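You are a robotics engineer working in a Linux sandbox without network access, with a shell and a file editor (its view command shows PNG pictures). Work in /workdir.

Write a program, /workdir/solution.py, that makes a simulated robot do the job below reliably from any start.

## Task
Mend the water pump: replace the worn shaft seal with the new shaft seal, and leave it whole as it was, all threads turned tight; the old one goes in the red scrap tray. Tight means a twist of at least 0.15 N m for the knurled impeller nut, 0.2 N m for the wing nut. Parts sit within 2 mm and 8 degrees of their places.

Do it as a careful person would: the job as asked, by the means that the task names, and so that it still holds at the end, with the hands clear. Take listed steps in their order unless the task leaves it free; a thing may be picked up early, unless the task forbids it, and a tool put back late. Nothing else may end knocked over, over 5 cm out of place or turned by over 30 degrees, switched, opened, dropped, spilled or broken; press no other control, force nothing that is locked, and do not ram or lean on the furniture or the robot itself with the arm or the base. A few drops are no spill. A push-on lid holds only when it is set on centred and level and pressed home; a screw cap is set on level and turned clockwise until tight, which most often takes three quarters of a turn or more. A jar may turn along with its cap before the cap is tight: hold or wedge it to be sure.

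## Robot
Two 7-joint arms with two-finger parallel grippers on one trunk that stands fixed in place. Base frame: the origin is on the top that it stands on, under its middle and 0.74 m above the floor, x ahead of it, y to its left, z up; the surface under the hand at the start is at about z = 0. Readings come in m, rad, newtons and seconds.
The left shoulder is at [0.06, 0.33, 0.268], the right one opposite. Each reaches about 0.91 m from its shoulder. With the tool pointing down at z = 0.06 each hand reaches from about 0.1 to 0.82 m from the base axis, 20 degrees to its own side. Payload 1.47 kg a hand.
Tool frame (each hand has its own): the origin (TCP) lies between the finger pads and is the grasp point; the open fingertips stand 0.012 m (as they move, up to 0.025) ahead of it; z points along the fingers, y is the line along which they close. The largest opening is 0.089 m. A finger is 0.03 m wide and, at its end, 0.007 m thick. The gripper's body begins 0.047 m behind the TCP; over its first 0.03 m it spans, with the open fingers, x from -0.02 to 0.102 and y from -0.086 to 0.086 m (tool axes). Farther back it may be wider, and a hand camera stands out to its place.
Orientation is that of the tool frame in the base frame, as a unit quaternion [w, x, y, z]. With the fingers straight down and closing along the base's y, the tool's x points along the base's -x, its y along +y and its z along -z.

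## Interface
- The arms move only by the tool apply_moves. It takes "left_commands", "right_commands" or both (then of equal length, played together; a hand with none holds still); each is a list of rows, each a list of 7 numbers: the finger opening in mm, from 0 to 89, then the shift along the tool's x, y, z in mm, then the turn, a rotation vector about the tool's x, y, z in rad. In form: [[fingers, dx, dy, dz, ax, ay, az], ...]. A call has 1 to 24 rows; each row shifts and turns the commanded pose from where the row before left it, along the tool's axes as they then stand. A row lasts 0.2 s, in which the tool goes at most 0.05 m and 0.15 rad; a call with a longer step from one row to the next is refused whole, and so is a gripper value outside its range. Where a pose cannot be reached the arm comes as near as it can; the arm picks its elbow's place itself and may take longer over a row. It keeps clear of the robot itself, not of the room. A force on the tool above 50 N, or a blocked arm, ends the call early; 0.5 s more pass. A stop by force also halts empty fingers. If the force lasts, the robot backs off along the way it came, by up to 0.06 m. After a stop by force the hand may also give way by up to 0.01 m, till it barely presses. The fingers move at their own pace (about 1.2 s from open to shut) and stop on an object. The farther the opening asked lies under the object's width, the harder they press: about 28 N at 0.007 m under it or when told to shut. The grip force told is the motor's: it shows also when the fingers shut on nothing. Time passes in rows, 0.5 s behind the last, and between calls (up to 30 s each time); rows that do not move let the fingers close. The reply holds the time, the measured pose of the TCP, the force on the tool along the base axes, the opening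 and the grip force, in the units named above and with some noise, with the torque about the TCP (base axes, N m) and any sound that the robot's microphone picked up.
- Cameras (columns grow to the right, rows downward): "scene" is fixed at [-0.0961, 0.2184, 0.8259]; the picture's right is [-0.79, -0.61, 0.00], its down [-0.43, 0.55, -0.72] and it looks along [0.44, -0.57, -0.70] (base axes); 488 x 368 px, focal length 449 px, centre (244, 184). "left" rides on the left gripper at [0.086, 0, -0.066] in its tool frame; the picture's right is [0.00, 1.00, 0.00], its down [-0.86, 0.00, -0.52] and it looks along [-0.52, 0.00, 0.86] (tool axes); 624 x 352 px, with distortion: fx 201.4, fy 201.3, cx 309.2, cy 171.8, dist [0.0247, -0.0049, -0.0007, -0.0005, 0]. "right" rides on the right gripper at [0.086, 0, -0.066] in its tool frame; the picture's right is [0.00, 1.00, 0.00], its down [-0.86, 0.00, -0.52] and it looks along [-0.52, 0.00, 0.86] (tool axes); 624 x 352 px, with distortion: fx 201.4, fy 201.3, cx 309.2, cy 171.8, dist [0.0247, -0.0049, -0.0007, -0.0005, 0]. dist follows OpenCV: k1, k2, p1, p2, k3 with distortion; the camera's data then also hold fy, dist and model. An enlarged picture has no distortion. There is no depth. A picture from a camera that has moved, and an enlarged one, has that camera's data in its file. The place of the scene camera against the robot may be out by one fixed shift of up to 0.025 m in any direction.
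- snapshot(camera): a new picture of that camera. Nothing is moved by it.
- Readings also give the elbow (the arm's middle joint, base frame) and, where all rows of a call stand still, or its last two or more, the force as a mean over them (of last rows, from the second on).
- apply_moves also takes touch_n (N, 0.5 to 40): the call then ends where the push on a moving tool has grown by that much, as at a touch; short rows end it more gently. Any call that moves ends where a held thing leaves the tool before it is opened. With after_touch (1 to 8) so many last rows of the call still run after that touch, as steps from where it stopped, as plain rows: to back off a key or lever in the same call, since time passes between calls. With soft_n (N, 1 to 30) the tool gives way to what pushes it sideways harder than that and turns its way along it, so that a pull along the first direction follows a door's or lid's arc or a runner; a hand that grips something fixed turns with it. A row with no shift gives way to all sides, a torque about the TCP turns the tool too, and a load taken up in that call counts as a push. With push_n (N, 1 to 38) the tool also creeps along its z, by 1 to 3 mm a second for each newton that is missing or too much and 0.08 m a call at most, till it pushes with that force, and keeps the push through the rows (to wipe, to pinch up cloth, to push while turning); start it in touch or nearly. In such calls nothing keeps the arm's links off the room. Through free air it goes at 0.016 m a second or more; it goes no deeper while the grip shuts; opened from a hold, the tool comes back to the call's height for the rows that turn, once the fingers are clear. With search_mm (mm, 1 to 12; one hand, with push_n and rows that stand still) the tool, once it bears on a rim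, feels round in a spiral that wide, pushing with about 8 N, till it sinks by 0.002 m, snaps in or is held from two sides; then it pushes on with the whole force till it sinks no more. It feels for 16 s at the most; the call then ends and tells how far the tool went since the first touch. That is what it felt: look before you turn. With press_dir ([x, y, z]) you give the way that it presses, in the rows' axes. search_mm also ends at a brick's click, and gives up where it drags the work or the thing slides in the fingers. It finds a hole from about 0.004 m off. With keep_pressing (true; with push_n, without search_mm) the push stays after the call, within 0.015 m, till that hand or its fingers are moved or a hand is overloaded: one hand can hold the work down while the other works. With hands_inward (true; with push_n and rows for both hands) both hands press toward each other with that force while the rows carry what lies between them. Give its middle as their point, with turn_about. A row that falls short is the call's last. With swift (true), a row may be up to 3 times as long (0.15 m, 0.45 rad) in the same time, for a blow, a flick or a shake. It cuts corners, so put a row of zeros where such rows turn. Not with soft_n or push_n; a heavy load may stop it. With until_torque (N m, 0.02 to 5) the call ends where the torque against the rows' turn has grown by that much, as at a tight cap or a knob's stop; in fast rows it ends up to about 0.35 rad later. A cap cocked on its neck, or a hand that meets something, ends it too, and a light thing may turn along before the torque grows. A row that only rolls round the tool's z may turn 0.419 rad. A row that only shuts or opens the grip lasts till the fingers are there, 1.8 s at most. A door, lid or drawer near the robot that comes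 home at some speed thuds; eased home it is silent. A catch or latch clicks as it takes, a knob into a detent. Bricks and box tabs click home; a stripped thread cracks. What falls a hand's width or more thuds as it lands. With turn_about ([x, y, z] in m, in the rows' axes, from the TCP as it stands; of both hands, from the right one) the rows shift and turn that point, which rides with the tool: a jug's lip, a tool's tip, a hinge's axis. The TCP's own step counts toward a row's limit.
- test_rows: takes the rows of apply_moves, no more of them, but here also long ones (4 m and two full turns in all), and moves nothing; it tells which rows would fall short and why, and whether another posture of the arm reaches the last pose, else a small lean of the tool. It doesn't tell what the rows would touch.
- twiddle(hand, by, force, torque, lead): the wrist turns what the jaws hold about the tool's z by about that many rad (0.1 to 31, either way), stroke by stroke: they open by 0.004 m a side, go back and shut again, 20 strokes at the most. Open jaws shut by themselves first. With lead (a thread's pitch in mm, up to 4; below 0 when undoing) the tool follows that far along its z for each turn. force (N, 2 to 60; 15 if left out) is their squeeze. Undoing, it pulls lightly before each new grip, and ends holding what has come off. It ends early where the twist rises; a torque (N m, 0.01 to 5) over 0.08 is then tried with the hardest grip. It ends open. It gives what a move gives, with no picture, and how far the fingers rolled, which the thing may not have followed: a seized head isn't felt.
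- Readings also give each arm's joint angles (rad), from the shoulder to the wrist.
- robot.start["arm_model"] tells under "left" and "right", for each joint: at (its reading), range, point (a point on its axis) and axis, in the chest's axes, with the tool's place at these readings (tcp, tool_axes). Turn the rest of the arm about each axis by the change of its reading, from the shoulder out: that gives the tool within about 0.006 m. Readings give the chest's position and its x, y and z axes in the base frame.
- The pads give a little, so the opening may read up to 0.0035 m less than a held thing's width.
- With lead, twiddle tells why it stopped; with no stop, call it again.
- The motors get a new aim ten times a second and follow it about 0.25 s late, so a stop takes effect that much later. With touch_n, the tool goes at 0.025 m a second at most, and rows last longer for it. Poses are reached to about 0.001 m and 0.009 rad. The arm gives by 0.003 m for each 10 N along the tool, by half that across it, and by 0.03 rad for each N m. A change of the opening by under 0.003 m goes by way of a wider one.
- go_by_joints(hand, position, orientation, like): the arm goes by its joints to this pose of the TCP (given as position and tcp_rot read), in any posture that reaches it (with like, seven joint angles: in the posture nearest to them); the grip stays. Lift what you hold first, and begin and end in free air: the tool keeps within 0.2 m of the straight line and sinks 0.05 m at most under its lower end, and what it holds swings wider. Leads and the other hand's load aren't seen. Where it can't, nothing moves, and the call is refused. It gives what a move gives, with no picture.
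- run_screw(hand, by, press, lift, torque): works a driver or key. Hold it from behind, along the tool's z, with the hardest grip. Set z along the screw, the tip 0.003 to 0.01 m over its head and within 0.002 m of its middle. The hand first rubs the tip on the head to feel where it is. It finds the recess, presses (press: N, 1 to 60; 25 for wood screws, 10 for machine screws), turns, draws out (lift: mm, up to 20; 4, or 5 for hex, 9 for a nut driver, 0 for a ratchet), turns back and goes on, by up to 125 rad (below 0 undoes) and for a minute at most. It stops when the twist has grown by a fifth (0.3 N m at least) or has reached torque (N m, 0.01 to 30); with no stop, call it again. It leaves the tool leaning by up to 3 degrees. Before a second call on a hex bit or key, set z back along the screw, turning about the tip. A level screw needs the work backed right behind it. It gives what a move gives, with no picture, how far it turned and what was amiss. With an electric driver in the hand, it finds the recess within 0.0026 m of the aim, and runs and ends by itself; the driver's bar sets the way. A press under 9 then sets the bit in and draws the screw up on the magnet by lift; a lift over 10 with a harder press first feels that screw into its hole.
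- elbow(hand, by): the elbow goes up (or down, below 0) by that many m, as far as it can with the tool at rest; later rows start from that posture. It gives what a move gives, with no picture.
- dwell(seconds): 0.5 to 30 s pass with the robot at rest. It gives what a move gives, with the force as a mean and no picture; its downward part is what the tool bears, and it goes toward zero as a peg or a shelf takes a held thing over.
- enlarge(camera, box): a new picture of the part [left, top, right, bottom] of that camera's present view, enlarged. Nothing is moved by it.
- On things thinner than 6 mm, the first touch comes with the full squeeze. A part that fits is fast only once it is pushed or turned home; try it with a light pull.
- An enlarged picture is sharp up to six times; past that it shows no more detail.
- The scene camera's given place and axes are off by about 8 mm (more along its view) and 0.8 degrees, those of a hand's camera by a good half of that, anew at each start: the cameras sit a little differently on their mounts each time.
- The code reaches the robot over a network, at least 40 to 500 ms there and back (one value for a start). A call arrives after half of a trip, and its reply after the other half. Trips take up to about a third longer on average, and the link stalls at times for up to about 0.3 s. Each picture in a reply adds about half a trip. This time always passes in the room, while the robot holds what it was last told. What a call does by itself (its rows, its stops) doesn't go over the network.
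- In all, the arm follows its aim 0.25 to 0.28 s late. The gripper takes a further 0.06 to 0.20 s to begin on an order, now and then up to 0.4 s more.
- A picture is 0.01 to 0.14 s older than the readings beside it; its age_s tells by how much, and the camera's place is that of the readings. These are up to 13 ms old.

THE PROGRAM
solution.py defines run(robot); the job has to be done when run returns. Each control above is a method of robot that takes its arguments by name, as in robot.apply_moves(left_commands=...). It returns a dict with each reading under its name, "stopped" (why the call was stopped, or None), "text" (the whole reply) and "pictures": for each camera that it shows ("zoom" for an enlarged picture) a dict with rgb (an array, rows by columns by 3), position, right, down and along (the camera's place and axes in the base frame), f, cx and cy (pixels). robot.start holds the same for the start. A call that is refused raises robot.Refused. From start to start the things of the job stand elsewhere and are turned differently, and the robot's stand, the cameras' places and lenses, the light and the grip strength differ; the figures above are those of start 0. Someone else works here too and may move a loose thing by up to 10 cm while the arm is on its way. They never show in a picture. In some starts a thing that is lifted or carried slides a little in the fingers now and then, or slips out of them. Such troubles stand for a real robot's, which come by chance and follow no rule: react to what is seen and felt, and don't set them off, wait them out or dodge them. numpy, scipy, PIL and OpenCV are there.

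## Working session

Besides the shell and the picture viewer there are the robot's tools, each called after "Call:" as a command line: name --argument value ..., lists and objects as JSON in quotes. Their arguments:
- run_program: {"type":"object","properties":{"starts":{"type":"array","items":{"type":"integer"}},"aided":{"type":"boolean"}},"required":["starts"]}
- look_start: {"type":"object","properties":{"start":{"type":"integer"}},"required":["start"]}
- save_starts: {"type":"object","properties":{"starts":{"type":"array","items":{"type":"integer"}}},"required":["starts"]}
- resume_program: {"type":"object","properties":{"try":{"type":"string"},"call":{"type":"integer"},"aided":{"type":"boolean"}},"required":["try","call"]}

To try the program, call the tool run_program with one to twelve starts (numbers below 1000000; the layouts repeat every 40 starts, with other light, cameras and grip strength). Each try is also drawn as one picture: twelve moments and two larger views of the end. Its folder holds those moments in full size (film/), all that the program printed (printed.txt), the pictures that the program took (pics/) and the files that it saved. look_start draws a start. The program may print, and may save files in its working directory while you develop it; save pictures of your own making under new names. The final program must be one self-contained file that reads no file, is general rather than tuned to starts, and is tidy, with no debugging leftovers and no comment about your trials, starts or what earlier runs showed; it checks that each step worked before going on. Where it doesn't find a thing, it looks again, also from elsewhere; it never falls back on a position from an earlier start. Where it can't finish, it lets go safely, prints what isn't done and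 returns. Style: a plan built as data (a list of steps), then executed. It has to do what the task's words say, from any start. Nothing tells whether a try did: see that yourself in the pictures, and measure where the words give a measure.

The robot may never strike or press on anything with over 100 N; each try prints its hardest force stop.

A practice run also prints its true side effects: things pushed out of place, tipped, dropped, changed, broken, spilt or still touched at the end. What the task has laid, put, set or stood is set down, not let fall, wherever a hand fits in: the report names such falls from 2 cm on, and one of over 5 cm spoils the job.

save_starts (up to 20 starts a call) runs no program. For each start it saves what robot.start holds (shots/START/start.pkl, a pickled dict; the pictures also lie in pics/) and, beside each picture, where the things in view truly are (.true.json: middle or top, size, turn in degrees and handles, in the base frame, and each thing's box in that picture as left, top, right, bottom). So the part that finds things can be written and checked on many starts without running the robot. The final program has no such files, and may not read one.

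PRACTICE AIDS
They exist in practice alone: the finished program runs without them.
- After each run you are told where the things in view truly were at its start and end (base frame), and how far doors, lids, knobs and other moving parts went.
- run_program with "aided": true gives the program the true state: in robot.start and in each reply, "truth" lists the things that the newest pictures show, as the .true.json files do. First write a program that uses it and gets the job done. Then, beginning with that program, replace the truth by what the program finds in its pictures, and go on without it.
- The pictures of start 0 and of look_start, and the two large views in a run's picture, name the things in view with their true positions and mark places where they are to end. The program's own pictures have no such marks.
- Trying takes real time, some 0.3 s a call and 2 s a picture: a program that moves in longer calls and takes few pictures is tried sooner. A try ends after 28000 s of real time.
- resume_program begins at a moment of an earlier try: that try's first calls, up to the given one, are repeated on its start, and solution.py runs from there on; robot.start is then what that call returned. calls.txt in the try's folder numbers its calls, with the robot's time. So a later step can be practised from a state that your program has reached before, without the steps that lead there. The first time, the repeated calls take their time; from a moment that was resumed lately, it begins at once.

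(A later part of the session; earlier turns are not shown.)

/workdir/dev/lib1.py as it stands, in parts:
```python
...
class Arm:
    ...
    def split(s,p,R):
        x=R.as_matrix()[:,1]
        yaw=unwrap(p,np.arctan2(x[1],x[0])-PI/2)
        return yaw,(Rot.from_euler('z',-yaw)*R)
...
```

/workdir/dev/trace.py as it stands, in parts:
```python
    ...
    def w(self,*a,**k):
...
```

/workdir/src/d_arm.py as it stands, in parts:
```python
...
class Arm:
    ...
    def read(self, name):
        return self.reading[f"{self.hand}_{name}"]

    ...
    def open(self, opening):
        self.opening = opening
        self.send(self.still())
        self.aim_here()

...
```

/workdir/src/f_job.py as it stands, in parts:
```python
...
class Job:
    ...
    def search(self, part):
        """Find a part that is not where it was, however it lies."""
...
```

```bash
cd /workdir && cat > dev/ins.py <<'E'
import re,glob,sys
name=sys.argv[1]
for f in sorted(glob.glob('/workdir/runs/%s_start*/log.txt'%sys.argv[2])):
    L=open(f).read().split('\n'); out=[]; on=False; gap=''
    for l in L:
        m=re.search(r'< hold (\[.*\]) gap (\S+)',l)
        if m: gap=m[2]
        if '> insert '+name in l: on=True; out.append('| g'+gap)
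        elif on and ('> secure' in l or 'TROUBLE' in l or '> park' in l):
            on=False; out.append('!!' if 'TROUBLE' in l else 'park' if 'park' in l else 'ok')
        elif on:
            m=re.search(r'#\d+ apply \d+ (\S*) ?(\S*) ?p \[(\S+), (\S+), (\S+)\] y(\S+) l(\S+).* w(\S+) ',l)
            if m and ('stopped' in l or m[1]=='touch=8'): out.append('%s%s%s'%('S' if 'searc' in l else 't',m[5],'(l%s)'%m[7] if float(m[7])>1 else '')+(' w'+m[8] if abs(float(m[8])-float(gap))>.35 else ''))
    print(f.split('/')[-2][4:],' '.join(out))
E
for p in cover impeller "new seal" knurled "first wing" "second wing"; do echo "== $p"; python3 dev/ins.py "$p" '02[34]'| cut -c1-200 | grep '|'; done
```

```text
== cover
== impeller
== new seal
== knurled
== first wing
== second wingTraceback (most recent call last):
  File "/workdir/dev/ins.py", line 13, in <module>
    if m and ('stopped' in l or m[1]=='touch=8'): out.append('%s%s%s'%('S' if 'searc' in l else 't',m[5],'(l%s)'%m[7] if float(m[7])>1 else '')+(' w'+m[8] if abs(float(m[8])-float(gap))>.35 else ''))
                                                                                                                                                                  ~~~~~^^^^^^
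ValueError: could not convert string to float: 'as'
Traceback (most recent call last):
  File "/workdir/dev/ins.py", line 13, in <module>
    if m and ('stopped' in l or m[1]=='touch=8'): out.append('%s%s%s'%('S' if 'searc' in l else 't',m[5],'(l%s)'%m[7] if float(m[7])>1 else '')+(' w'+m[8] if abs(float(m[8])-float(gap))>.35 else ''))
                                                                                                                                                                  ~~~~~^^^^^^
ValueError: could not convert string to float: 'as'
Traceback (most recent call last):
  File "/workdir/dev/ins.py", line 13, in <module>
    if m and ('stopped' in l or m[1]=='touch=8'): out.append('%s%s%s'%('S' if 'searc' in l else 't',m[5],'(l%s)'%m[7] if float(m[7])>1 else '')+(' w'+m[8] if abs(float(m[8])-float(gap))>.35 else ''))
                                                                                                                                                                  ~~~~~^^^^^^
ValueError: could not convert string to float: 'as'
Traceback (most recent call last):
  File "/workdir/dev/ins.py", line 13, in <module>
    if m and ('stopped' in l or m[1]=='touch=8'): out.append('%s%s%s'%('S' if 'searc' in l else 't',m[5],'(l%s)'%m[7] if float(m[7])>1 else '')+(' w'+m[8] if abs(float(m[8])-float(gap))>.35 else ''))
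                                                                                                                                                                  ~~~~~^^^^^^
ValueError: could not convert string to float: 'as'
Traceback (most recent call last):
  File "/workdir/dev/ins.py", line 13, in <module>
    if m and ('stopped' in l or m[1]=='touch=8'): out.append('%s%s%s'%('S' if 'searc' in l else 't',m[5],'(l%s)'%m[7] if float(m[7])>1 else '')+(' w'+m[8] if abs(float(m[8])-float(gap))>.35 else ''))
                                                                                                                                                                  ~~~~~^^^^^^
ValueError: could not convert string to float: 'as'
Traceback (most recent call last):
  File "/workdir/dev/ins.py", line 13, in <module>
    if m and ('stopped' in l or m[1]=='touch=8'): out.append('%s%s%s'%('S' if 'searc' in l else 't',m[5],'(l%s)'%m[7] if float(m[7])>1 else '')+(' w'+m[8] if abs(float(m[8])-float(gap))>.35 else ''))
                                                                                                                                                                  ~~~~~^^^^^^
ValueError: could not convert string to float: 'as'
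```

```bash
cd /workdir && L=runs/024_start37/log.txt; n=$(grep -n TROUBLE $L | head -1 | cut -d: -f1); sed -n "$((n-9)),$((n+130))p" $L | grep -E "push_|TROUBLE|spot|comes_off|lift |touch=14" | cut -c1-175 | head -40
```

```text
 142.4        #69 apply 8 push_=3 p [202.8, -8.2, 153.8] y157 l0.2 F [1.0, 0.7, 1.1] T -0.02 w2.9 g25 J3 0.2 J7 -1.6 
 142.4     > comes_off 4
 143.6        #70 apply 3 push_=4 p [202.7, -8.7, 157.8] y156 l0.1 F [0.0, 0.4, -0.4] T -0.02 w2.9 g25 J3 0.2 J7 -1.6 
 143.6     < comes_off False
 150.8        #73 apply 8 push_=3 p [203.0, -7.0, 160.3] y100 l0.2 F [-0.4, -0.4, 0.7] T -0.03 w0.2 g21 J3 0.4 J7 -0.7 stopped in row 7 : the held thing left the tool; 
 150.8      !! TROUBLE stopped in row 7 (right hand): the held thing left the tool; the commanded pose is now the measured one
 158.5      < spot first wing nut near [203.0, -8.0, 116.0] False [203.0, -8.0, 110.0] yaw -50.5 TRUE [194.0, -8.0, 126.0] foot 116 yaw -56.0 tilt 0  pic 16
 173.4      < spot first wing nut near [194.1, -7.7, 116.0] True [193.4, -7.6, 116.0] yaw -16.1 TRUE [194.0, -8.0, 126.0] foot 116 yaw -56.0 tilt 0 tint -0.10 match [0.57 0.99
 181.9        #91 apply 8 push_=3 p [195.1, -7.5, 160.3] y111 l0.3 F [-0.5, -0.3, -0.3] T -0.01 w0.4 g20 J3 0.3 J7 -0.9 stopped in row 8 : the held thing left the tool; 
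 181.9      !! TROUBLE stopped in row 8 (right hand): the held thing left the tool; the commanded pose is now the measured one
 189.8      < spot first wing nut near [194.1, -7.7, 116.0] False [194.1, -7.7, 116.0] yaw -16.1 TRUE [187.0, -8.0, 126.0] foot 116 yaw -52.0 tilt 0  pic 21
 203.7      < spot first wing nut near [186.6, -7.8, 116.0] True [186.6, -8.1, 116.0] yaw -11.6 TRUE [187.0, -8.0, 126.0] foot 116 yaw -52.0 tilt 0 tint -0.10 match [0.54 0.99
 211.9        #109 apply 8 push_=3 p [186.2, -7.1, 159.8] y91 l0.3 F [0.0, 0.2, 0.3] T 0.02 w0.2 g22 J3 0.4 J7 -0.5 stopped in row 7 : the held thing left the tool; 
 211.9      !! TROUBLE stopped in row 7 (right hand): the held thing left the tool; the commanded pose is now the measured one
 219.2      < spot first wing nut near [186.6, -7.8, 116.0] False [186.6, -7.8, 116.0] yaw -11.6 TRUE [195.0, 2.0, 126.0] foot 116 yaw -81.0 tilt 0  pic 26
 234.6      < spot first wing nut near [195.0, 2.4, 116.0] True [194.9, 2.5, 116.0] yaw -40.3 TRUE [195.0, 2.0, 126.0] foot 116 yaw -81.0 tilt 0 tint -0.10 match [0.66 0.99] p
 244.1        #127 apply 9 push_=3 p [194.7, 2.7, 161.9] y158 l0.3 F [0.7, 0.9, -0.3] T -0.03 w3.2 g25 J3 0.2 J7 -1.6 
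 244.1    > lift first wing nut 0.005
 245.1       #128 apply 2 touch=14 p [194.7, 3.0, 166.4] y158 l0.3 F [0.4, 0.3, -0.6] T 0.02 w3.2 g26 J3 0.2 J7 -1.6 
 256.3     < spot first wing nut near [156.6, 109.3, 0.0] True [156.6, 109.2, 0.0] yaw 77.9 TRUE [157.0, 109.0, 10.0] foot 0 yaw 37.0 tilt 0 tint -0.05 match [0.78 0.9 ] pic 3
 261.2      < spot second wing nut near [198.1, -121.5, 110.0] True [198.5, -121.5, 110.0] yaw -47.0 TRUE [199.0, -121.0, 120.0] foot 110 yaw -88.0 tilt 0 tint -0.03 match [0.
```

```bash
cd /workdir && sed -n 66,80p runs/024_start32/calls.txt | cut -c1-140; grep -n "159\.\|161\." runs/024_start32/calls.txt | cut -c1-140; sed -i 's/ w(\\S+) /  *w([0-9.]+) g/' dev/ins.py; for p in cover impeller "new seal" knurled "first wing" "second wing"; do echo "== $p"; python3 dev/ins.py "$p" '02[34]'| cut -c1-200 | grep '|'; done
```

```text
66 121.1 s apply_moves
67 124.8 s apply_moves
68 126.8 s apply_moves
69 129.3 s apply_moves
70 132.7 s apply_moves
71 134.6 s apply_moves
72 137.2 s apply_moves
73 140.7 s apply_moves
74 142.6 s apply_moves
75 145.2 s apply_moves
76 148.3 s apply_moves
77 150.2 s apply_moves
78 152.8 s apply_moves
79 154.2 s apply_moves
80 157.3 s apply_moves
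81:81 159.2 s apply_moves
82:82 161.5 s apply_moves
== cover
start24 | g39.8 t141.9 t151.3 t145.9 t145.7 t151.9 t145.9 t145.8
start1 | g39.9 t157.2 t146.8 S145.9 t145.6 S145.5 t145.5 S144.9 !! | g40.2 t161.4 w39.5 t160.8 w39.5 S152.9(l5.4) w39.2 t155.5(l2.6) w39.2 S144.1(l2.8) w39.2 t143.9(l1.9) w39.2 S142.2(l1.9) w39.2 ok
start11 | g39.7 t145.0 t142.0 ok
start12 | g39.9 t160.0 w39.3 t159.9 w39.3 S153.2(l4.4) w39.3 t155.0(l2.0) w39.3 t151.2 w39.3 !! | g39.6 t141.9 ok
start14 | g39.9 t145.1 t144.4 S140.9 ok
start2 | g39.8 t156.7 t143.6 S140.9 ok
start26 | g40.0 t144.7 t144.2 S140.2 ok
start28 | g40.0 t157.0 t145.7 S140.3 ok
start37 | g40.1 t142.7 ok
start5 | g40.0 t144.9 t144.6 S141.2 ok
start61 | g39.8 t157.5 t141.6 ok
start8 | g40.0 t145.5 t143.4 S140.9 ok
== impeller
start21 | g22.2 t134.9 t121.4 !!
start23 | g22.1 t124.8 t121.9 !!
start24 | g22.0 t135.3 t134.9 S120.9 t138.6 t132.6 t132.7 t141.9 t151.3 t145.9 t145.7 t151.9 t145.9 t145.8
start25 | g22.0 t134.4 w21.5 t120.9 w21.5 !!
start1 | g22.0 t130.2 t121.2 ok
start11 | g22.0 t202.1 w0.0 !! | g22.1 t134.7 w21.7 t120.8 w21.7 ok
start12 | g21.9 t121.0 ok
start14 | g22.1 t121.9 w21.5 ok
start2 | g22.1 t121.5 ok
start26 | g22.0 t134.2 t133.9 S120.2 ok
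start28 | g21.8 t134.9 t134.8 S119.8 ok
start37 | g22.1 t135.8 t135.2 S121.0 ok
start5 | g21.9 t122.0 ok
start61 | g21.9 t122.1 ok
start8 | g22.0 t135.4 t122.1 ok
== new seal
start21 | g24.8 t129.4 t103.7 t134.9 t121.4 !!
start23 | g24.9 park | g25.0 t128.2 t127.9 S101.8 t124.8 t121.9 !!
start24 | g25.2 park | g24.8 park | g24.6 t129.9 t129.7 S103.0 t135.3 t134.9 S120.9 t138.6 t132.6 t132.7 t141.9 t151.3 t145.9 t145.7 t151.9 t145.9 t145.8
start25 | g24.5 t128.0 t102.8 !!
start1 | g25.1 park | g24.8 t128.1 t103.0 ok
start11 | g24.9 t102.9 ok
start12 | g24.7 park | g24.8 t103.9 ok
start14 | g24.8 park | g25.2 t129.1 t128.6 S103.0 ok
start2 | g24.9 park | g25.0 t128.3 t128.5 S102.7 ok
start26 | g25.0 park | g24.9 t122.9 t103.5 ok
start28 | g24.5 park | g24.8 t127.8 t127.6 S101.3 ok
start37 | g24.7 park | g25.0 t104.4 ok
start5 | g24.7 t116.0 t103.2 ok
start61 | g24.9 park | g25.2 park | g24.5 park | g24.9 park | g24.8 park | g24.9 t119.3 t102.7 !!
start8 | g24.8 park | g24.9 t129.2 t129.0 S101.2 ok
== knurled
start21 | g21.9 !! | g21.9 !! | g21.7 !! | g21.6 t138.4 !!
start23 | g21.5 !! | g22.1 !! | g21.7 t139.0 !!
start24 | g21.6 t138.6 t132.6 t132.7 t141.9 t151.3 t145.9 t145.7 t151.9 t145.9 t145.8
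start25 | g22.0 !! | g22.0 !! | g21.9 !! | g22.2 !!
start1 | g22.0 t137.7 ok
start11 | g22.0 t138.7 ok
start12 | g22.2 t137.7 ok
start14 | g21.8 t138.5 ok
start2 | g21.5 t138.6 ok
start26 | g21.8 t138.6 ok
start28 | g21.7 t137.1 ok
start37 | g21.9 t139.2 w21.5 S137.4 w21.5 ok
start5 | g21.9 t137.6 ok
start61 | g22.2 t200.4 w0.0 !! | g21.9 park | g22.1 t143.0 w21.5 S142.8 w21.5 !!
start8 | g21.4 t138.0 ok
== first wing
start24 | g3.2 t151.3 t145.9 t145.7 t151.9 t145.9 t145.8
start1 | g3.3 t152.5 ok
start11 | g3.4 t151.5 ok
start12 | g3.2 t151.7 ok
start14 | g3.4 t151.1 ok
start2 | g3.1 t151.0 ok
start26 | g3.4 t153.5 S151.3 ok
start28 | g3.2 t154.7 S151.7 ok
start37 | g3.2 t152.9 S151.5 ok
start5 | g3.0 park | g3.3 t151.8 ok
start61 | g3.4 park | g3.3 t151.4 ok
start8 | g3.1 t152.3 ok
== second wing
start24 | g3.1 t151.9 t145.9 t145.8
start1 | g3.0 t150.7 ok
start11 | g3.1 t151.6 ok
start12 | g3.4 t151.9 ok
start14 | g3.3 t151.4 ok
start2 | g3.2 t150.9 ok
start26 | g3.3 t152.0 ok
start28 | g3.3 park | g3.4 t151.9 ok
start37 | g3.3 t151.2 ok
start5 | g3.2 t152.0 ok
start61 | g3.1 t151.3 ok
start8 | g3.3 t151.5 ok
```

```bash
cd /workdir && cat > solution.py <<'E'
import numpy as np
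def run(robot):
    def go(tag,rows,**k):
        r=robot.apply_moves(right_commands=rows,**k); w,x,y,z=r['right_tcp_rot']
        print(tag,np.round(np.array(r['right_position'])*1e3,1),'yaw %.0f'%np.degrees(2*np.arctan2(y,x)),r['right_force'],r['right_torque'],'w%.1f'%(r['right_finger_gap']*1e3),(r['stopped'] or '')[:60]); return r
    Z=[[0,0,0,0,0,0,0]]
    go('still',Z*2)
    for k in range(10):
        r=go('ccw',[[0,0,0,0,0,0,-.07]]*3,push_n=3,press_dir=[0,0,-1])
        if abs(r['right_torque'][2])>.25 or r['right_position'][2]>.158: break
    else: return
    if r['right_position'][2]>.158: return
    go('cw',[[0,0,0,0,0,0,.1]]*2)
    go('pull',Z*8,push_n=4,press_dir=[0,0,-1])
    go('cw',[[0,0,0,0,0,0,.2]]*5)
    go('pull',Z*4,push_n=4,press_dir=[0,0,-1])
    for k in range(10):
        r=go('ccw',[[0,0,0,0,0,0,-.07]]*3,push_n=3,press_dir=[0,0,-1])
        if abs(r['right_torque'][2])>.25 or r['right_position'][2]>.158: break
E
```

```text
(no output)
```

Call:
resume_program --try "024_start32" --call 81 --aided true

```text
start 32: the program ran to its end; ended at 162 s after 4 calls; force stops 0; side effects: pm wing0 is still touched; picture: runs/025_start32/film.png
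truly, at the start (base frame, m): new shaft seal middle [0.153, -0.2, 0.006], turned -61.0 degrees; pump cover middle [0.253, -0.17, 0.116], turned -90.0 degrees; knurled impeller nut middle [0.253, -0.17, 0.11], turned -90.0 degrees; wing nut middle [0.253, -0.108, 0.12], turned -90.0 degrees; wing nut middle [0.253, -0.232, 0.12], turned -90.0 degrees; red scrap tray top [0.313, -0.374, 0.004], turned 29.0 degrees; creased slot liner middle [0.337, -0.592, 0.039], turned -90.0 degrees; creased slot liner middle [0.291, -0.592, 0.039], turned -90.0 degrees; scrap tray middle [0.313, -0.374, 0.016], turned 29.0 degrees; creased slot liner middle [0.337, -0.648, 0.039], turned -90.0 degrees; water pump body middle [0.258, -0.17, 0.06], turned -90.0 degrees; creased slot liner middle [0.245, -0.592, 0.039], turned -90.0 degrees; creased slot liner middle [0.291, -0.648, 0.039], turned -90.0 degrees; creased slot liner middle [0.199, -0.592, 0.039], turned -90.0 degrees; liner rack middle [0.268, -0.62, 0.015], turned -90.0 degrees; leaflet middle [0.558, -0.184, 0.133], turned -99.0 degrees
truly, at the end (base frame, m): new shaft seal middle [0.153, -0.2, 0.006], turned -61.0 degrees; pump cover middle [0.253, -0.17, 0.116], turned -90.0 degrees; knurled impeller nut middle [0.253, -0.17, 0.11], turned -90.0 degrees; wing nut middle [0.253, -0.108, 0.136], turned -44.0 degrees; wing nut middle [0.253, -0.232, 0.12], turned -90.0 degrees; red scrap tray top [0.313, -0.374, 0.004], turned 29.0 degrees; water pump body middle [0.257, -0.17, 0.06], turned -90.0 degrees; seal card middle [0.213, -0.34, 0.002], turned -90.0 degrees; scrap tray middle [0.313, -0.374, 0.016], turned 29.0 degrees; leaflet middle [0.558, -0.184, 0.133], turned -99.0 degrees; fuse cover middle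 [0.238, 0.225, 0.015], turned -90.0 degrees; ventilator frame middle [0.293, 0.47, 0.033], turned -90.0 degrees; three-eared end shield middle [0.347, 0.285, 0.014], turned -90.0 degrees; small wound stator middle [0.233, 0.315, 0.019], turned -90.0 degrees
still [ 252.3 -107.4  151.1] yaw -40 [0.8, 0.9, -0.3] [-0.03, -0.05, -0.03] w3.4 
ccw [ 251.8 -108.2  153.9] yaw -28 [0.1, -0.2, -0.5] [0.0, 0.0, 0.05] w3.4 
ccw [ 252.5 -107.6  157.9] yaw -16 [0.4, -0.5, -0.3] [0.02, 0.01, -0.01] w3.4 
ccw [ 252.  -108.2  160.7] yaw -4 [0.0, -0.5, 0.7] [-0.01, -0.03, -0.01] w3.4
```

```bash
cd /workdir && L=runs/024_start61/log.txt; grep -nE "close_on new seal|< hold|spot new seal|TROUBLE|best_stance" $L | awk -F: '$1>395 && $1<600' | cut -c1-190 | head -36;  n=$(grep -n "does not go on" $L | head -1 | cut -d: -f1); sed -n "$((n-16)),$((n+30))p" $L | cut -c1-200 | grep -vE "> travel|best_st"
```

```text
401: 468.6      < spot new seal near [250.9, 16.3, 0.0] True [251.0, 16.2, 0.0] yaw 188.9 TRUE [251.0, 17.0, 6.0] foot 0 yaw 167.0 tilt 0 tint 1.10 match [0.94 0.95] pic 28
403: 468.6    < best_stance S([247.2, 23.2, 28.8] y118 t7)
406: 471.4    < spot new seal near [251.0, 16.2, 0.0] True [251.0, 16.2, 0.0] yaw 188.9 TRUE [251.0, 17.0, 6.0] foot 0 yaw 167.0 tilt 0 tint 1.05 match [0.94 0.96] pic 29
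407: 471.4    > close_on new seal S([247.1, 23.3, 28.8] y118 t7)
412: 476.5    < hold [-4.4, 0.0, 30.7] gap 25.2
417: 479.2     < best_stance S([248.2, 23.2, 29.9] y118 t7)
427: 486.8      < spot new seal near [253.5, 16.3, 0.0] True [253.0, 16.4, 0.0] yaw 188.8 TRUE [253.0, 17.0, 6.0] foot 0 yaw 167.0 tilt 0 tint 1.05 match [0.94 0.96] pic 30
429: 486.8    < best_stance S([250.9, 18.7, 28.8] y132 t7)
432: 489.4    < spot new seal near [253.0, 16.4, 0.0] True [252.9, 16.3, 0.0] yaw 188.8 TRUE [253.0, 17.0, 6.0] foot 0 yaw 167.0 tilt 0 tint 1.01 match [0.93 0.95] pic 31
433: 489.4    > close_on new seal S([250.9, 18.5, 28.8] y132 t7)
438: 494.5    < hold [1.1, -0.0, 29.2] gap 24.5
443: 497.3     < best_stance S([250.4, 17.8, 29.1] y133 t7)
453: 505.3      < spot new seal near [251.4, 16.6, 0.0] True [251.6, 16.0, 0.0] yaw 189.1 TRUE [252.0, 16.0, 6.0] foot 0 yaw 168.0 tilt 0 tint 1.01 match [0.93 0.95] pic 32
455: 505.3    < best_stance S([247.8, 23.1, 28.8] y118 t7)
458: 508.1    < spot new seal near [251.6, 16.0, 0.0] True [251.5, 16.2, 0.0] yaw 189.1 TRUE [252.0, 16.0, 6.0] foot 0 yaw 168.0 tilt 0 tint 1.04 match [0.94 0.95] pic 33
459: 508.1    > close_on new seal S([247.7, 23.2, 28.8] y118 t7)
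464: 513.3    < hold [-4.9, 0.0, 29.3] gap 24.9
469: 516.1     < best_stance S([248.0, 23.5, 28.4] y118 t7)
479: 523.5      < spot new seal near [252.1, 16.0, 0.0] True [251.8, 16.0, 0.0] yaw 188.8 TRUE [252.0, 16.0, 6.0] foot 0 yaw 168.0 tilt 0 tint 1.02 match [0.94 0.94] pic 34
481: 523.5    < best_stance S([248.0, 23.1, 28.8] y118 t7)
484: 526.1    < spot new seal near [251.8, 16.0, 0.0] True [251.9, 15.9, 0.0] yaw 188.8 TRUE [252.0, 16.0, 6.0] foot 0 yaw 168.0 tilt 0 tint 1.04 match [0.95 0.96] pic 35
485: 526.1    > close_on new seal S([248.1, 23.0, 28.8] y118 t7)
490: 531.0    < hold [-4.6, -0.0, 30.2] gap 24.8
495: 533.8     < best_stance S([248.1, 23.2, 29.5] y118 t7)
505: 541.6      < spot new seal near [253.1, 15.5, 0.0] True [252.8, 15.2, 0.0] yaw 188.5 TRUE [253.0, 15.0, 6.0] foot 0 yaw 167.0 tilt 0 tint 1.02 match [0.94 0.95] pic 36
507: 541.6    < best_stance S([252.8, 15.2, 27.2] y-54 t0)
512: 550.3    < spot new seal near [252.8, 15.2, 0.0] True [252.8, 15.6, 0.0] yaw 188.5 TRUE [253.0, 15.0, 6.0] foot 0 yaw 167.0 tilt 0 tint 0.96 match [0.92 0.95] pic 37
513: 550.3    > close_on new seal S([252.8, 15.6, 27.2] y-54 t0)
518: 555.4    < hold [0.4, 0.0, 26.8] gap 24.9
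534: 573.0   !! TROUBLE the new seal does not get to its place
545: 580.1      < spot new seal near [252.8, -120.0, 76.0] True [252.8, -119.6, 76.0] yaw 188.5 TRUE [253.0, -120.0, 82.0] foot 76 yaw -21.0 tilt 0 tint 0.92 match [0.75 0.42] pic 39
547: 580.1     > close_on new seal S([252.8, -120.0, 103.2] y0 t0)
552: 585.5     < hold [-0.2, 0.0, 27.1] gap 24.7
561: 591.1     < spot new seal near [252.8, -120.0, 76.0] True [252.7, -119.6, 76.0] yaw -0.2 TRUE [253.0, -120.0, 82.0] foot 76 yaw -21.0 tilt 0 tint 0.92 match [0.71 0.45] pic 40
565: 591.1    < best_stance S([340.6, 161.3, 33.2] y60 t0)
575: 602.5    < hold [-0.4, 0.0, 34.0] gap 21.9
 678.0    < hold [-0.4, -0.0, 28.2] gap 22.1
 678.0    > lift knurled nut 0.045
 680.8       #392 apply 11 touch=14 p [193.0, 0.2, 73.4] y168 l0.1 F [-0.2, 0.4, 0.3] T 0.0 w22.1 g28 J3 0.5 J7 -1.8 
 680.8   > insert knurled nut
 682.0        #393 apply 3  p [191.7, -0.2, 199.4] y168 l0.1 F [0.1, 0.2, 0.3] T 0.0 w21.5 g28 J3 0.4 J7 -1.9 
 684.0        #394 apply 7  p [301.9, -123.5, 200.8] y169 l0.1 F [0.5, -0.3, -1.3] T 0.0 w21.5 g28 J3 0.1 J7 -2.3 
 684.0    > pump_stands
 684.0    < pump_stands True
 685.5       #396 apply 3  p [251.3, -119.7, 158.8] y179 l0.2 F [0.2, -0.1, -0.6] T -0.02 w21.5 g28 J3 0.1 J7 -2.4 
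 686.3      #397 apply 1  p [253.2, -119.5, 158.4] y179 l0.3 F [0.2, 0.1, -0.2] T 0.01 w21.5 g28 J3 0.1 J7 -2.4 
 687.5      #398 apply 3 touch=3 p [252.6, -119.9, 145.6] y179 l0.3 F [0.0, -0.4, 0.8] T -0.01 w21.5 g28 J3 0.1 J7 -2.4 
 688.2      #399 apply 1  p [252.7, -119.8, 145.8] y179 l0.3 F [0.3, -0.1, -0.4] T 0.02 w21.5 g29 J3 0.1 J7 -2.4 
 689.4      #400 apply 4 touch=3 p [252.8, -120.0, 143.0] y179 l0.3 F [0.0, -0.5, 0.7] T 0.04 w21.5 g28 J3 0.1 J7 -2.4 stopped in row 3 : the force on the tool changed by as much as was asked
 693.4      #401 apply 8 push_=5 searc=4 p [252.8, -119.8, 142.8] y179 l0.5 F [-0.1, -0.6, 0.6] T 0.01 w21.5 g28 J3 0.1 J7 -2.3 the right tool went since the first touch: [-0.0002, 0.0001, -0.0001] | 
 693.4    !! TROUBLE the knurled nut does not go on
 693.4  > recover
 694.2     #402 apply 1  p [252.8, -119.8, 142.8] y179 l0.5 F [0.8, -0.3, -0.1] T 0.02 w21.5 g28 J3 0.1 J7 -2.3 
 695.2     #403 apply 8 touch=9 p [252.7, -119.9, 142.8] y179 l0.5 F [0.7, -0.2, -0.3] T -0.01 w21.5 g27 J3 0.1 J7 -2.3 stopped in row 2 : the force on the tool changed by as much as was asked
 696.4     #404 apply 1  p [252.7, -120.0, 142.8] y179 l0.5 F [-0.2, 0.2, 1.2] T -0.02 w31.6 g0 J3 0.1 J7 -2.3 
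 697.8     #405 apply 4  p [252.9, -119.9, 188.0] y179 l0.3 F [-0.3, 0.1, 1.1] T -0.04 w31.6 g0 J3 0.1 J7 -2.3 
 697.8  > follow knurled nut dict
 697.8   > search knurled nut
 702.1        #406 apply 18  p [239.9, -134.0, 269.4] y47 l0.3 F [-0.2, -0.8, 0.6] T 0.01 w31.6 g0 J3 0.5 J7 -0.4 
 702.1    > pick_out knurled nut View [252.7, -119.9, 0.0] 0.130
 702.1     < spot knurled nut near [228.7, -236.7, 0.0] False [252.7, -119.9, 0.0] yaw 304.3 TRUE [253.0, -120.0, 116.0] foot 110 yaw 121.0 tilt 0  pic 54
 702.1    < pick_out False
 702.1    > pick_out_on_pump knurled nut
 702.1     < spot knurled nut near [252.8, -120.0, 110.0] True [253.0, -119.7, 110.0] yaw 304.3 TRUE [253.0, -120.0, 116.0] foot 110 yaw 121.0 tilt 0 tint 0.01 match [0.93 0.95] pic 55
 702.1    < pick_out_on_pump True
 702.1   < search loose [253.0, -119.7, 110.0] axis [2.0, -1.4, 1000.0] rise 0.006
 702.1   > secure knurled nut
 702.1    > grip_on_pump knurled nut -2.300
 702.1     > see_on_pump knurled nut -2.300 0.003
 706.9         #410 apply 18  p [253.3, -119.6, 169.4] y180 l0.6 F [0.1, -0.4, 0.7] T -0.02 w31.6 g0 J3 0.1 J7 -2.4 
 706.9      < spot knurled nut near [252.8, -120.0, 110.0] True [253.0, -119.8, 110.0] yaw 304.3 TRUE [253.0, -120.0, 116.0] foot 110 yaw 121.0 tilt 0 tint 0.03 match [0.85 0.83] pic 56
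 706.9     < see_on_pump True
 706.9     > close_on knurled nut S([252.8, -120.0, 138.0] y179 t0)
 708.0        #412 apply 2  p [253.4, -119.9, 156.9] y179 l0.6 F [1.4, 0.1, 0.1] T 0.02 w31.6 g0 J3 0.1 J7 -2.4 
 708.8        #413 apply 1  p [253.2, -119.9, 158.1] y179 l0.4 F [0.6, 0.9, -0.6] T 0.02 w31.6 g0 J3 0.1 J7 -2.4 
 710.4        #414 apply 5 touch=6 p [253.1, -120.2, 137.9] y179 l0.3 F [-0.3, 0.2, -0.2] T 0.0 w31.6 g0 J3 0.1 J7 -2.4 
 711.8        #415 apply 2  p [252.5, -119.5, 138.2] y179 l0.3 F [0.0, -0.8, -0.6] T 0.01 w21.7 g28 J3 0.1 J7 -2.3 
 711.8     < hold [-0.4, -0.0, 28.2] gap 21.7
 711.8    < grip_on_pump True
```

```bash
cd /workdir && cat build.sh && wc -l src/*.py && cat src/a_head.py src/b_vision.py
```

```text
#!/bin/bash
# build.sh -> final file; build.sh dev [extra.py] -> with tracer
cd /workdir; cat src/[a-z]_*.py > solution.py
if [ "$1" = dev ]; then cat dev/trace.py $2 >> solution.py; fi
python3 -m pyflakes solution.py 2>/dev/null; python3 -c "import ast;ast.parse(open('solution.py').read())"; wc -l solution.py
   44 src/a_head.py
  212 src/b_vision.py
  346 src/c_things.py
  178 src/d_arm.py
  195 src/e_bench.py
  608 src/f_job.py
   52 src/g_plan.py
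 1635 total
"""Replace the shaft seal of a water pump, working with the right arm and its hand camera."""
from dataclasses import dataclass, field
from functools import lru_cache
from itertools import chain, islice, product

import cv2
import numpy as np
from scipy import ndimage
from scipy.optimize import least_squares
from scipy.spatial.transform import Rotation

PI = np.pi
UPRIGHT = np.array([0.0, 0.0, 1.0])


class Trouble(Exception):
    """Something did not go as expected."""


class OutOfReach(Trouble):
    """The arm fell short of a pose."""


def at(place, z):
    """The point over a place at the height z."""
    return np.array([place[0], place[1], z])


def heading(angle):
    return np.array([np.cos(angle), np.sin(angle), 0.0])


def apart(a, b):
    """The distance of two places, seen from above."""
    return float(np.hypot(a[0] - b[0], a[1] - b[1]))


def nearest(angle, to, period=2 * PI):
    """The angle's equivalent that lies nearest to another."""
    return to + (angle - to + period / 2) % period - period / 2


def about_z(angle):
    return Rotation.from_rotvec([0.0, 0.0, angle])


# ---------------------------------------------------------------- pictures

CAMERA_AXES = ("right", "down", "along")


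class Mount:
    """Where the hand camera sits on the tool: the given place and a correction that is measured."""
    spread = np.array([0.005] * 3 + [0.007] * 3)

    def __init__(self, picture, tcp, tool):
        self.place = tool.inv().apply(np.array(picture["position"]) - tcp)
        self.axes = tool.inv() * camera_axes(picture)
        self.error = np.zeros(6)

    def axes_at(self, tool):
        return dict(zip(CAMERA_AXES, (tool * self.axes).as_matrix().T))


def camera_axes(picture):
    return Rotation.from_matrix(np.column_stack([picture[name] for name in CAMERA_AXES]))


class View:
    """A picture of the hand camera, with the tool's place at that moment."""

    def __init__(self, picture, tcp, mount):
        self.rgb = np.asarray(picture["rgb"], np.float32)
        self.smooth = cv2.GaussianBlur(self.rgb, (0, 0), 0.8)
        self.focal = np.array([picture["f"], picture.get("fy", picture["f"])])
        self.centre = np.array([picture["cx"], picture["cy"]]) - 0.5
        self.dist = picture.get("dist")
        self.axes = camera_axes(picture)
        self.tcp, self.tool, self.mount = tcp, self.axes * mount.axes.inv(), mount

    def camera(self):
        error = self.mount.error
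        return self.tcp + self.tool.apply(self.mount.place + error[:3]), self.axes * Rotation.from_rotvec(error[3:])

    def project(self, points):
        place, axes = self.camera()
        q = (points - place) @ axes.as_matrix()
        depth = np.maximum(q[..., 2], 1e-3)
        x, y = q[..., 0] / depth, q[..., 1] / depth
        if self.dist is not None:
            k1, k2, p1, p2, k3 = self.dist
            r = np.minimum(x * x + y * y, 3.5)
            x, y = x * k + 2 * p1 * x * y + p2 * (r + 2 * x * x), y * k + p1 * (r + 2 * y * y) + 2 * p2 * x * y
        return np.stack([x, y], -1) * self.focal + self.centre

    def scale(self, point):
        """Pixels per metre at a point."""
        place, axes = self.camera()
        return self.focal[0] / max(axes.inv().apply(point - place)[2], 0.02)

    def shows(self, pixels, border=2):
        height, width = self.rgb.shape[:2]
        u, v = pixels[..., 0], pixels[..., 1]
        return (u > border) & (v > border) & (u < width - 1 - border) & (v < height - 1 - border)

    def sample(self, pixels, image=None):
        grid = np.clip(pixels, -9, 9999).astype(np.float32).reshape(len(pixels), -1, 2)
        found = cv2.remap(self.smooth if image is None else image, grid, None, cv2.INTER_LINEAR,
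                          borderMode=cv2.BORDER_REPLICATE)
        return found.reshape(*pixels.shape[:-1], -1)

    def flatten(self, grid, z):
        """The picture as seen from above on the plane z, and which of its cells the picture covers."""
        pixels = self.project(grid.points(z))
        blur = 0.5 * grid.cell * self.scale(at(grid.middle, z))
        return self.sample(pixels, cv2.GaussianBlur(self.rgb, (0, 0), max(blur, 0.5))), self.shows(pixels)


class Grid:
    """Square cells round a place on the table; the first index runs along x."""

    def __init__(self, middle, reach, cell):
        self.middle, self.cell, self.half = at(middle, 0.0), cell, int(np.ceil(reach / cell))

    def points(self, z=0.0):
        steps = np.arange(-self.half, self.half + 1) * self.cell
        x, y = np.meshgrid(steps, steps, indexing="ij")
        return self.middle + np.stack([x, y, np.full_like(x, z)], -1)

    def place(self, index):
        return self.middle + at(np.array(index) - self.half, 0.0) * self.cell

    def index(self, points):
        steps = np.round((points[..., :2] - self.middle[:2]) / self.cell).astype(int) + self.half
        return tuple(np.moveaxis(np.clip(steps, 0, 2 * self.half), -1, 0))


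def edge_field(image):
    """For each pixel a complex number: its length tells how clear an edge is, its angle twice the normal's."""
    image = np.sqrt(image + 8.0)
    gx, gy = np.gradient(image, axis=(0, 1))
    xx, yy, xy = (gx * gx).sum(-1), (gy * gy).sum(-1), (gx * gy).sum(-1)
    return (xx - yy + 2j * xy) / (xx + yy + 0.2 ** 2)


def ring_match(view, grid, rims, foot):
    """For each cell, how well level rims (radius, height) round it match the picture's edges."""
    margin = int(np.ceil(max(radius for radius, _ in rims) / grid.cell)) + 2
    wide = Grid(grid.middle, (grid.half + margin - 0.5) * grid.cell, grid.cell)
    x, y = np.meshgrid(*[np.arange(-margin, margin + 1.0)] * 2, indexing="ij")
    total = 0.0
    for z in sorted({z for _, z in rims}):
        image, seen = view.flatten(wide, foot + z)
        edges = edge_field(image) * seen
        kernel = 0.0
        for radius in (r for r, height in rims if height == z):
            band = np.exp(-0.5 * ((np.hypot(x, y) - radius / grid.cell) / 0.6) ** 2)
            kernel = kernel + band / band.sum() * np.exp(2j * np.arctan2(y, x))
        total = total + cv2.filter2D(edges.real, -1, kernel.real) + cv2.filter2D(edges.imag, -1, kernel.imag)
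    return total[margin:-margin, margin:-margin] / len(rims)


def peaks(score, size, least):
    """The indices at which a score is the best of its neighbourhood, the highest first."""
    found = np.argwhere((score == ndimage.maximum_filter(score, size)) & (score > least))
    return sorted(map(tuple, found), key=lambda index: -score[index])


def ring(radius, z, centre=(0.0, 0.0), count=72):
    """A level circle as an outline: pairs of close points along it."""
    angles = np.arange(count)[:, None] * 2 * PI / count + [0.0, 0.01]
    return at(centre, z) + radius * np.stack([np.cos(angles), np.sin(angles), 0 * angles], -1)


def outline_of(rims):
    return np.concatenate([ring(radius, z) for radius, z in rims])


def placed(outline, place, yaw=0.0):
    return outline @ about_z(yaw).as_matrix().T + place


def trace(view, outline):
    """The outline's pixels and normals in the picture."""
    pixels = view.project(outline)
    along = pixels[..., 1, :] - pixels[..., 0, :]
    along /= np.linalg.norm(along, axis=-1, keepdims=True) + 1e-12
    return pixels[..., 0, :], along[..., ::-1] * [1, -1]


def find_edges(view, outline, reach):
    """The edges next to an outline: which of its points have one, at what pixels, with what normals."""
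    pixels, normals = trace(view, outline)
    span = max(reach * view.scale(outline[:, 0].mean(0)), 2.0)
    steps = np.arange(-span, span + 0.01, 0.5)
    lines = pixels[:, None] + normals[:, None] * steps[:, None]
    along = normals[:, None, ::-1] * [1, -1]
    profile = np.sqrt(sum(view.sample(lines + along * k) for k in (-1.5, 0, 1.5)) / 3 + 8.0)
    slope = np.linalg.norm(np.gradient(profile, axis=1), axis=2)
    best = np.clip(np.argmax(slope * np.exp(-0.5 * (steps / span) ** 2), 1), 1, len(steps) - 2)
    before, peak, after = (slope[np.arange(len(best)), best + k] for k in (-1, 0, 1))
    good = (peak >= before) & (peak >= after) & (peak > 0.05) & view.shows(pixels, span)
    shift = steps[best] + 0.25 * (before - after) / np.minimum(before - 2 * peak + after, -1e-9)
    return good, (pixels + normals * shift[:, None])[good], normals[good]


def fit_outline(views, model, start, spread, reaches=(0.0012, 0.0007, 0.0004)):
    """Adjust the numbers of model(numbers), an outline, until it lies on the pictures' edges.

    spread tells how far each number is expected to be from its start.
    """
    start, spread = np.asarray(start, float), np.asarray(spread, float)
    numbers = start
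    for reach in reaches:
        outline = model(numbers)
        found = [(view, view.scale(outline[:, 0].mean(0)), *find_edges(view, outline, reach)) for view in views]

        def misses(x):
            points = model(x)[:, 0]
            gaps = np.concatenate([((view.project(points[good]) - pixels) * normals).sum(1) / scale
                                   for view, scale, good, pixels, normals in found]) / (0.3 * reach)
            return np.r_[0.4 * np.sign(gaps) * np.sqrt(np.log1p(gaps ** 2)), (x - start) / spread]

        numbers = least_squares(misses, numbers, x_scale=spread, max_nfev=15).x
    model(numbers)
    return numbers


def edge_support(view, outline, blur):
    """For each point of outlines (any number of them, in the leading axes), how well an edge runs along it: up to 1."""
    step = max(blur * view.scale(outline.reshape(-1, 3).mean(0)), 0.7)
    image = cv2.resize(cv2.GaussianBlur(view.rgb, (0, 0), step), None, fx=1 / step, fy=1 / step, interpolation=cv2.INTER_LINEAR)
    edges = edge_field(image)
    pixels, normals = trace(view, outline)
    found = view.sample((pixels + 0.5) / step - 0.5, np.stack([edges.real, edges.imag], -1).astype(np.float32))
    wanted = (normals[..., 1] + 1j * normals[..., 0]) ** 2
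    return (found[..., 0] * wanted.real + found[..., 1] * wanted.imag) * view.shows(pixels)


def outline_match(view, outline, blur=0.0003):
    return edge_support(view, outline, blur).mean(-1)


def tones(rgb):
    """Greenness, blueness and brightness, each on a log scale."""
    red, green, blue = np.moveaxis(np.log(rgb + 6.0), -1, 0)
    return np.stack([green - (red + blue) / 2, blue - red, (red + green + blue) / 3], -1)


def blueness(rgb):
    return tones(rgb)[..., 1]


def redness(rgb):
    return (rgb[..., 0] - rgb[..., 1]) / (rgb[..., 0] + rgb[..., 1] + 12.0)
```

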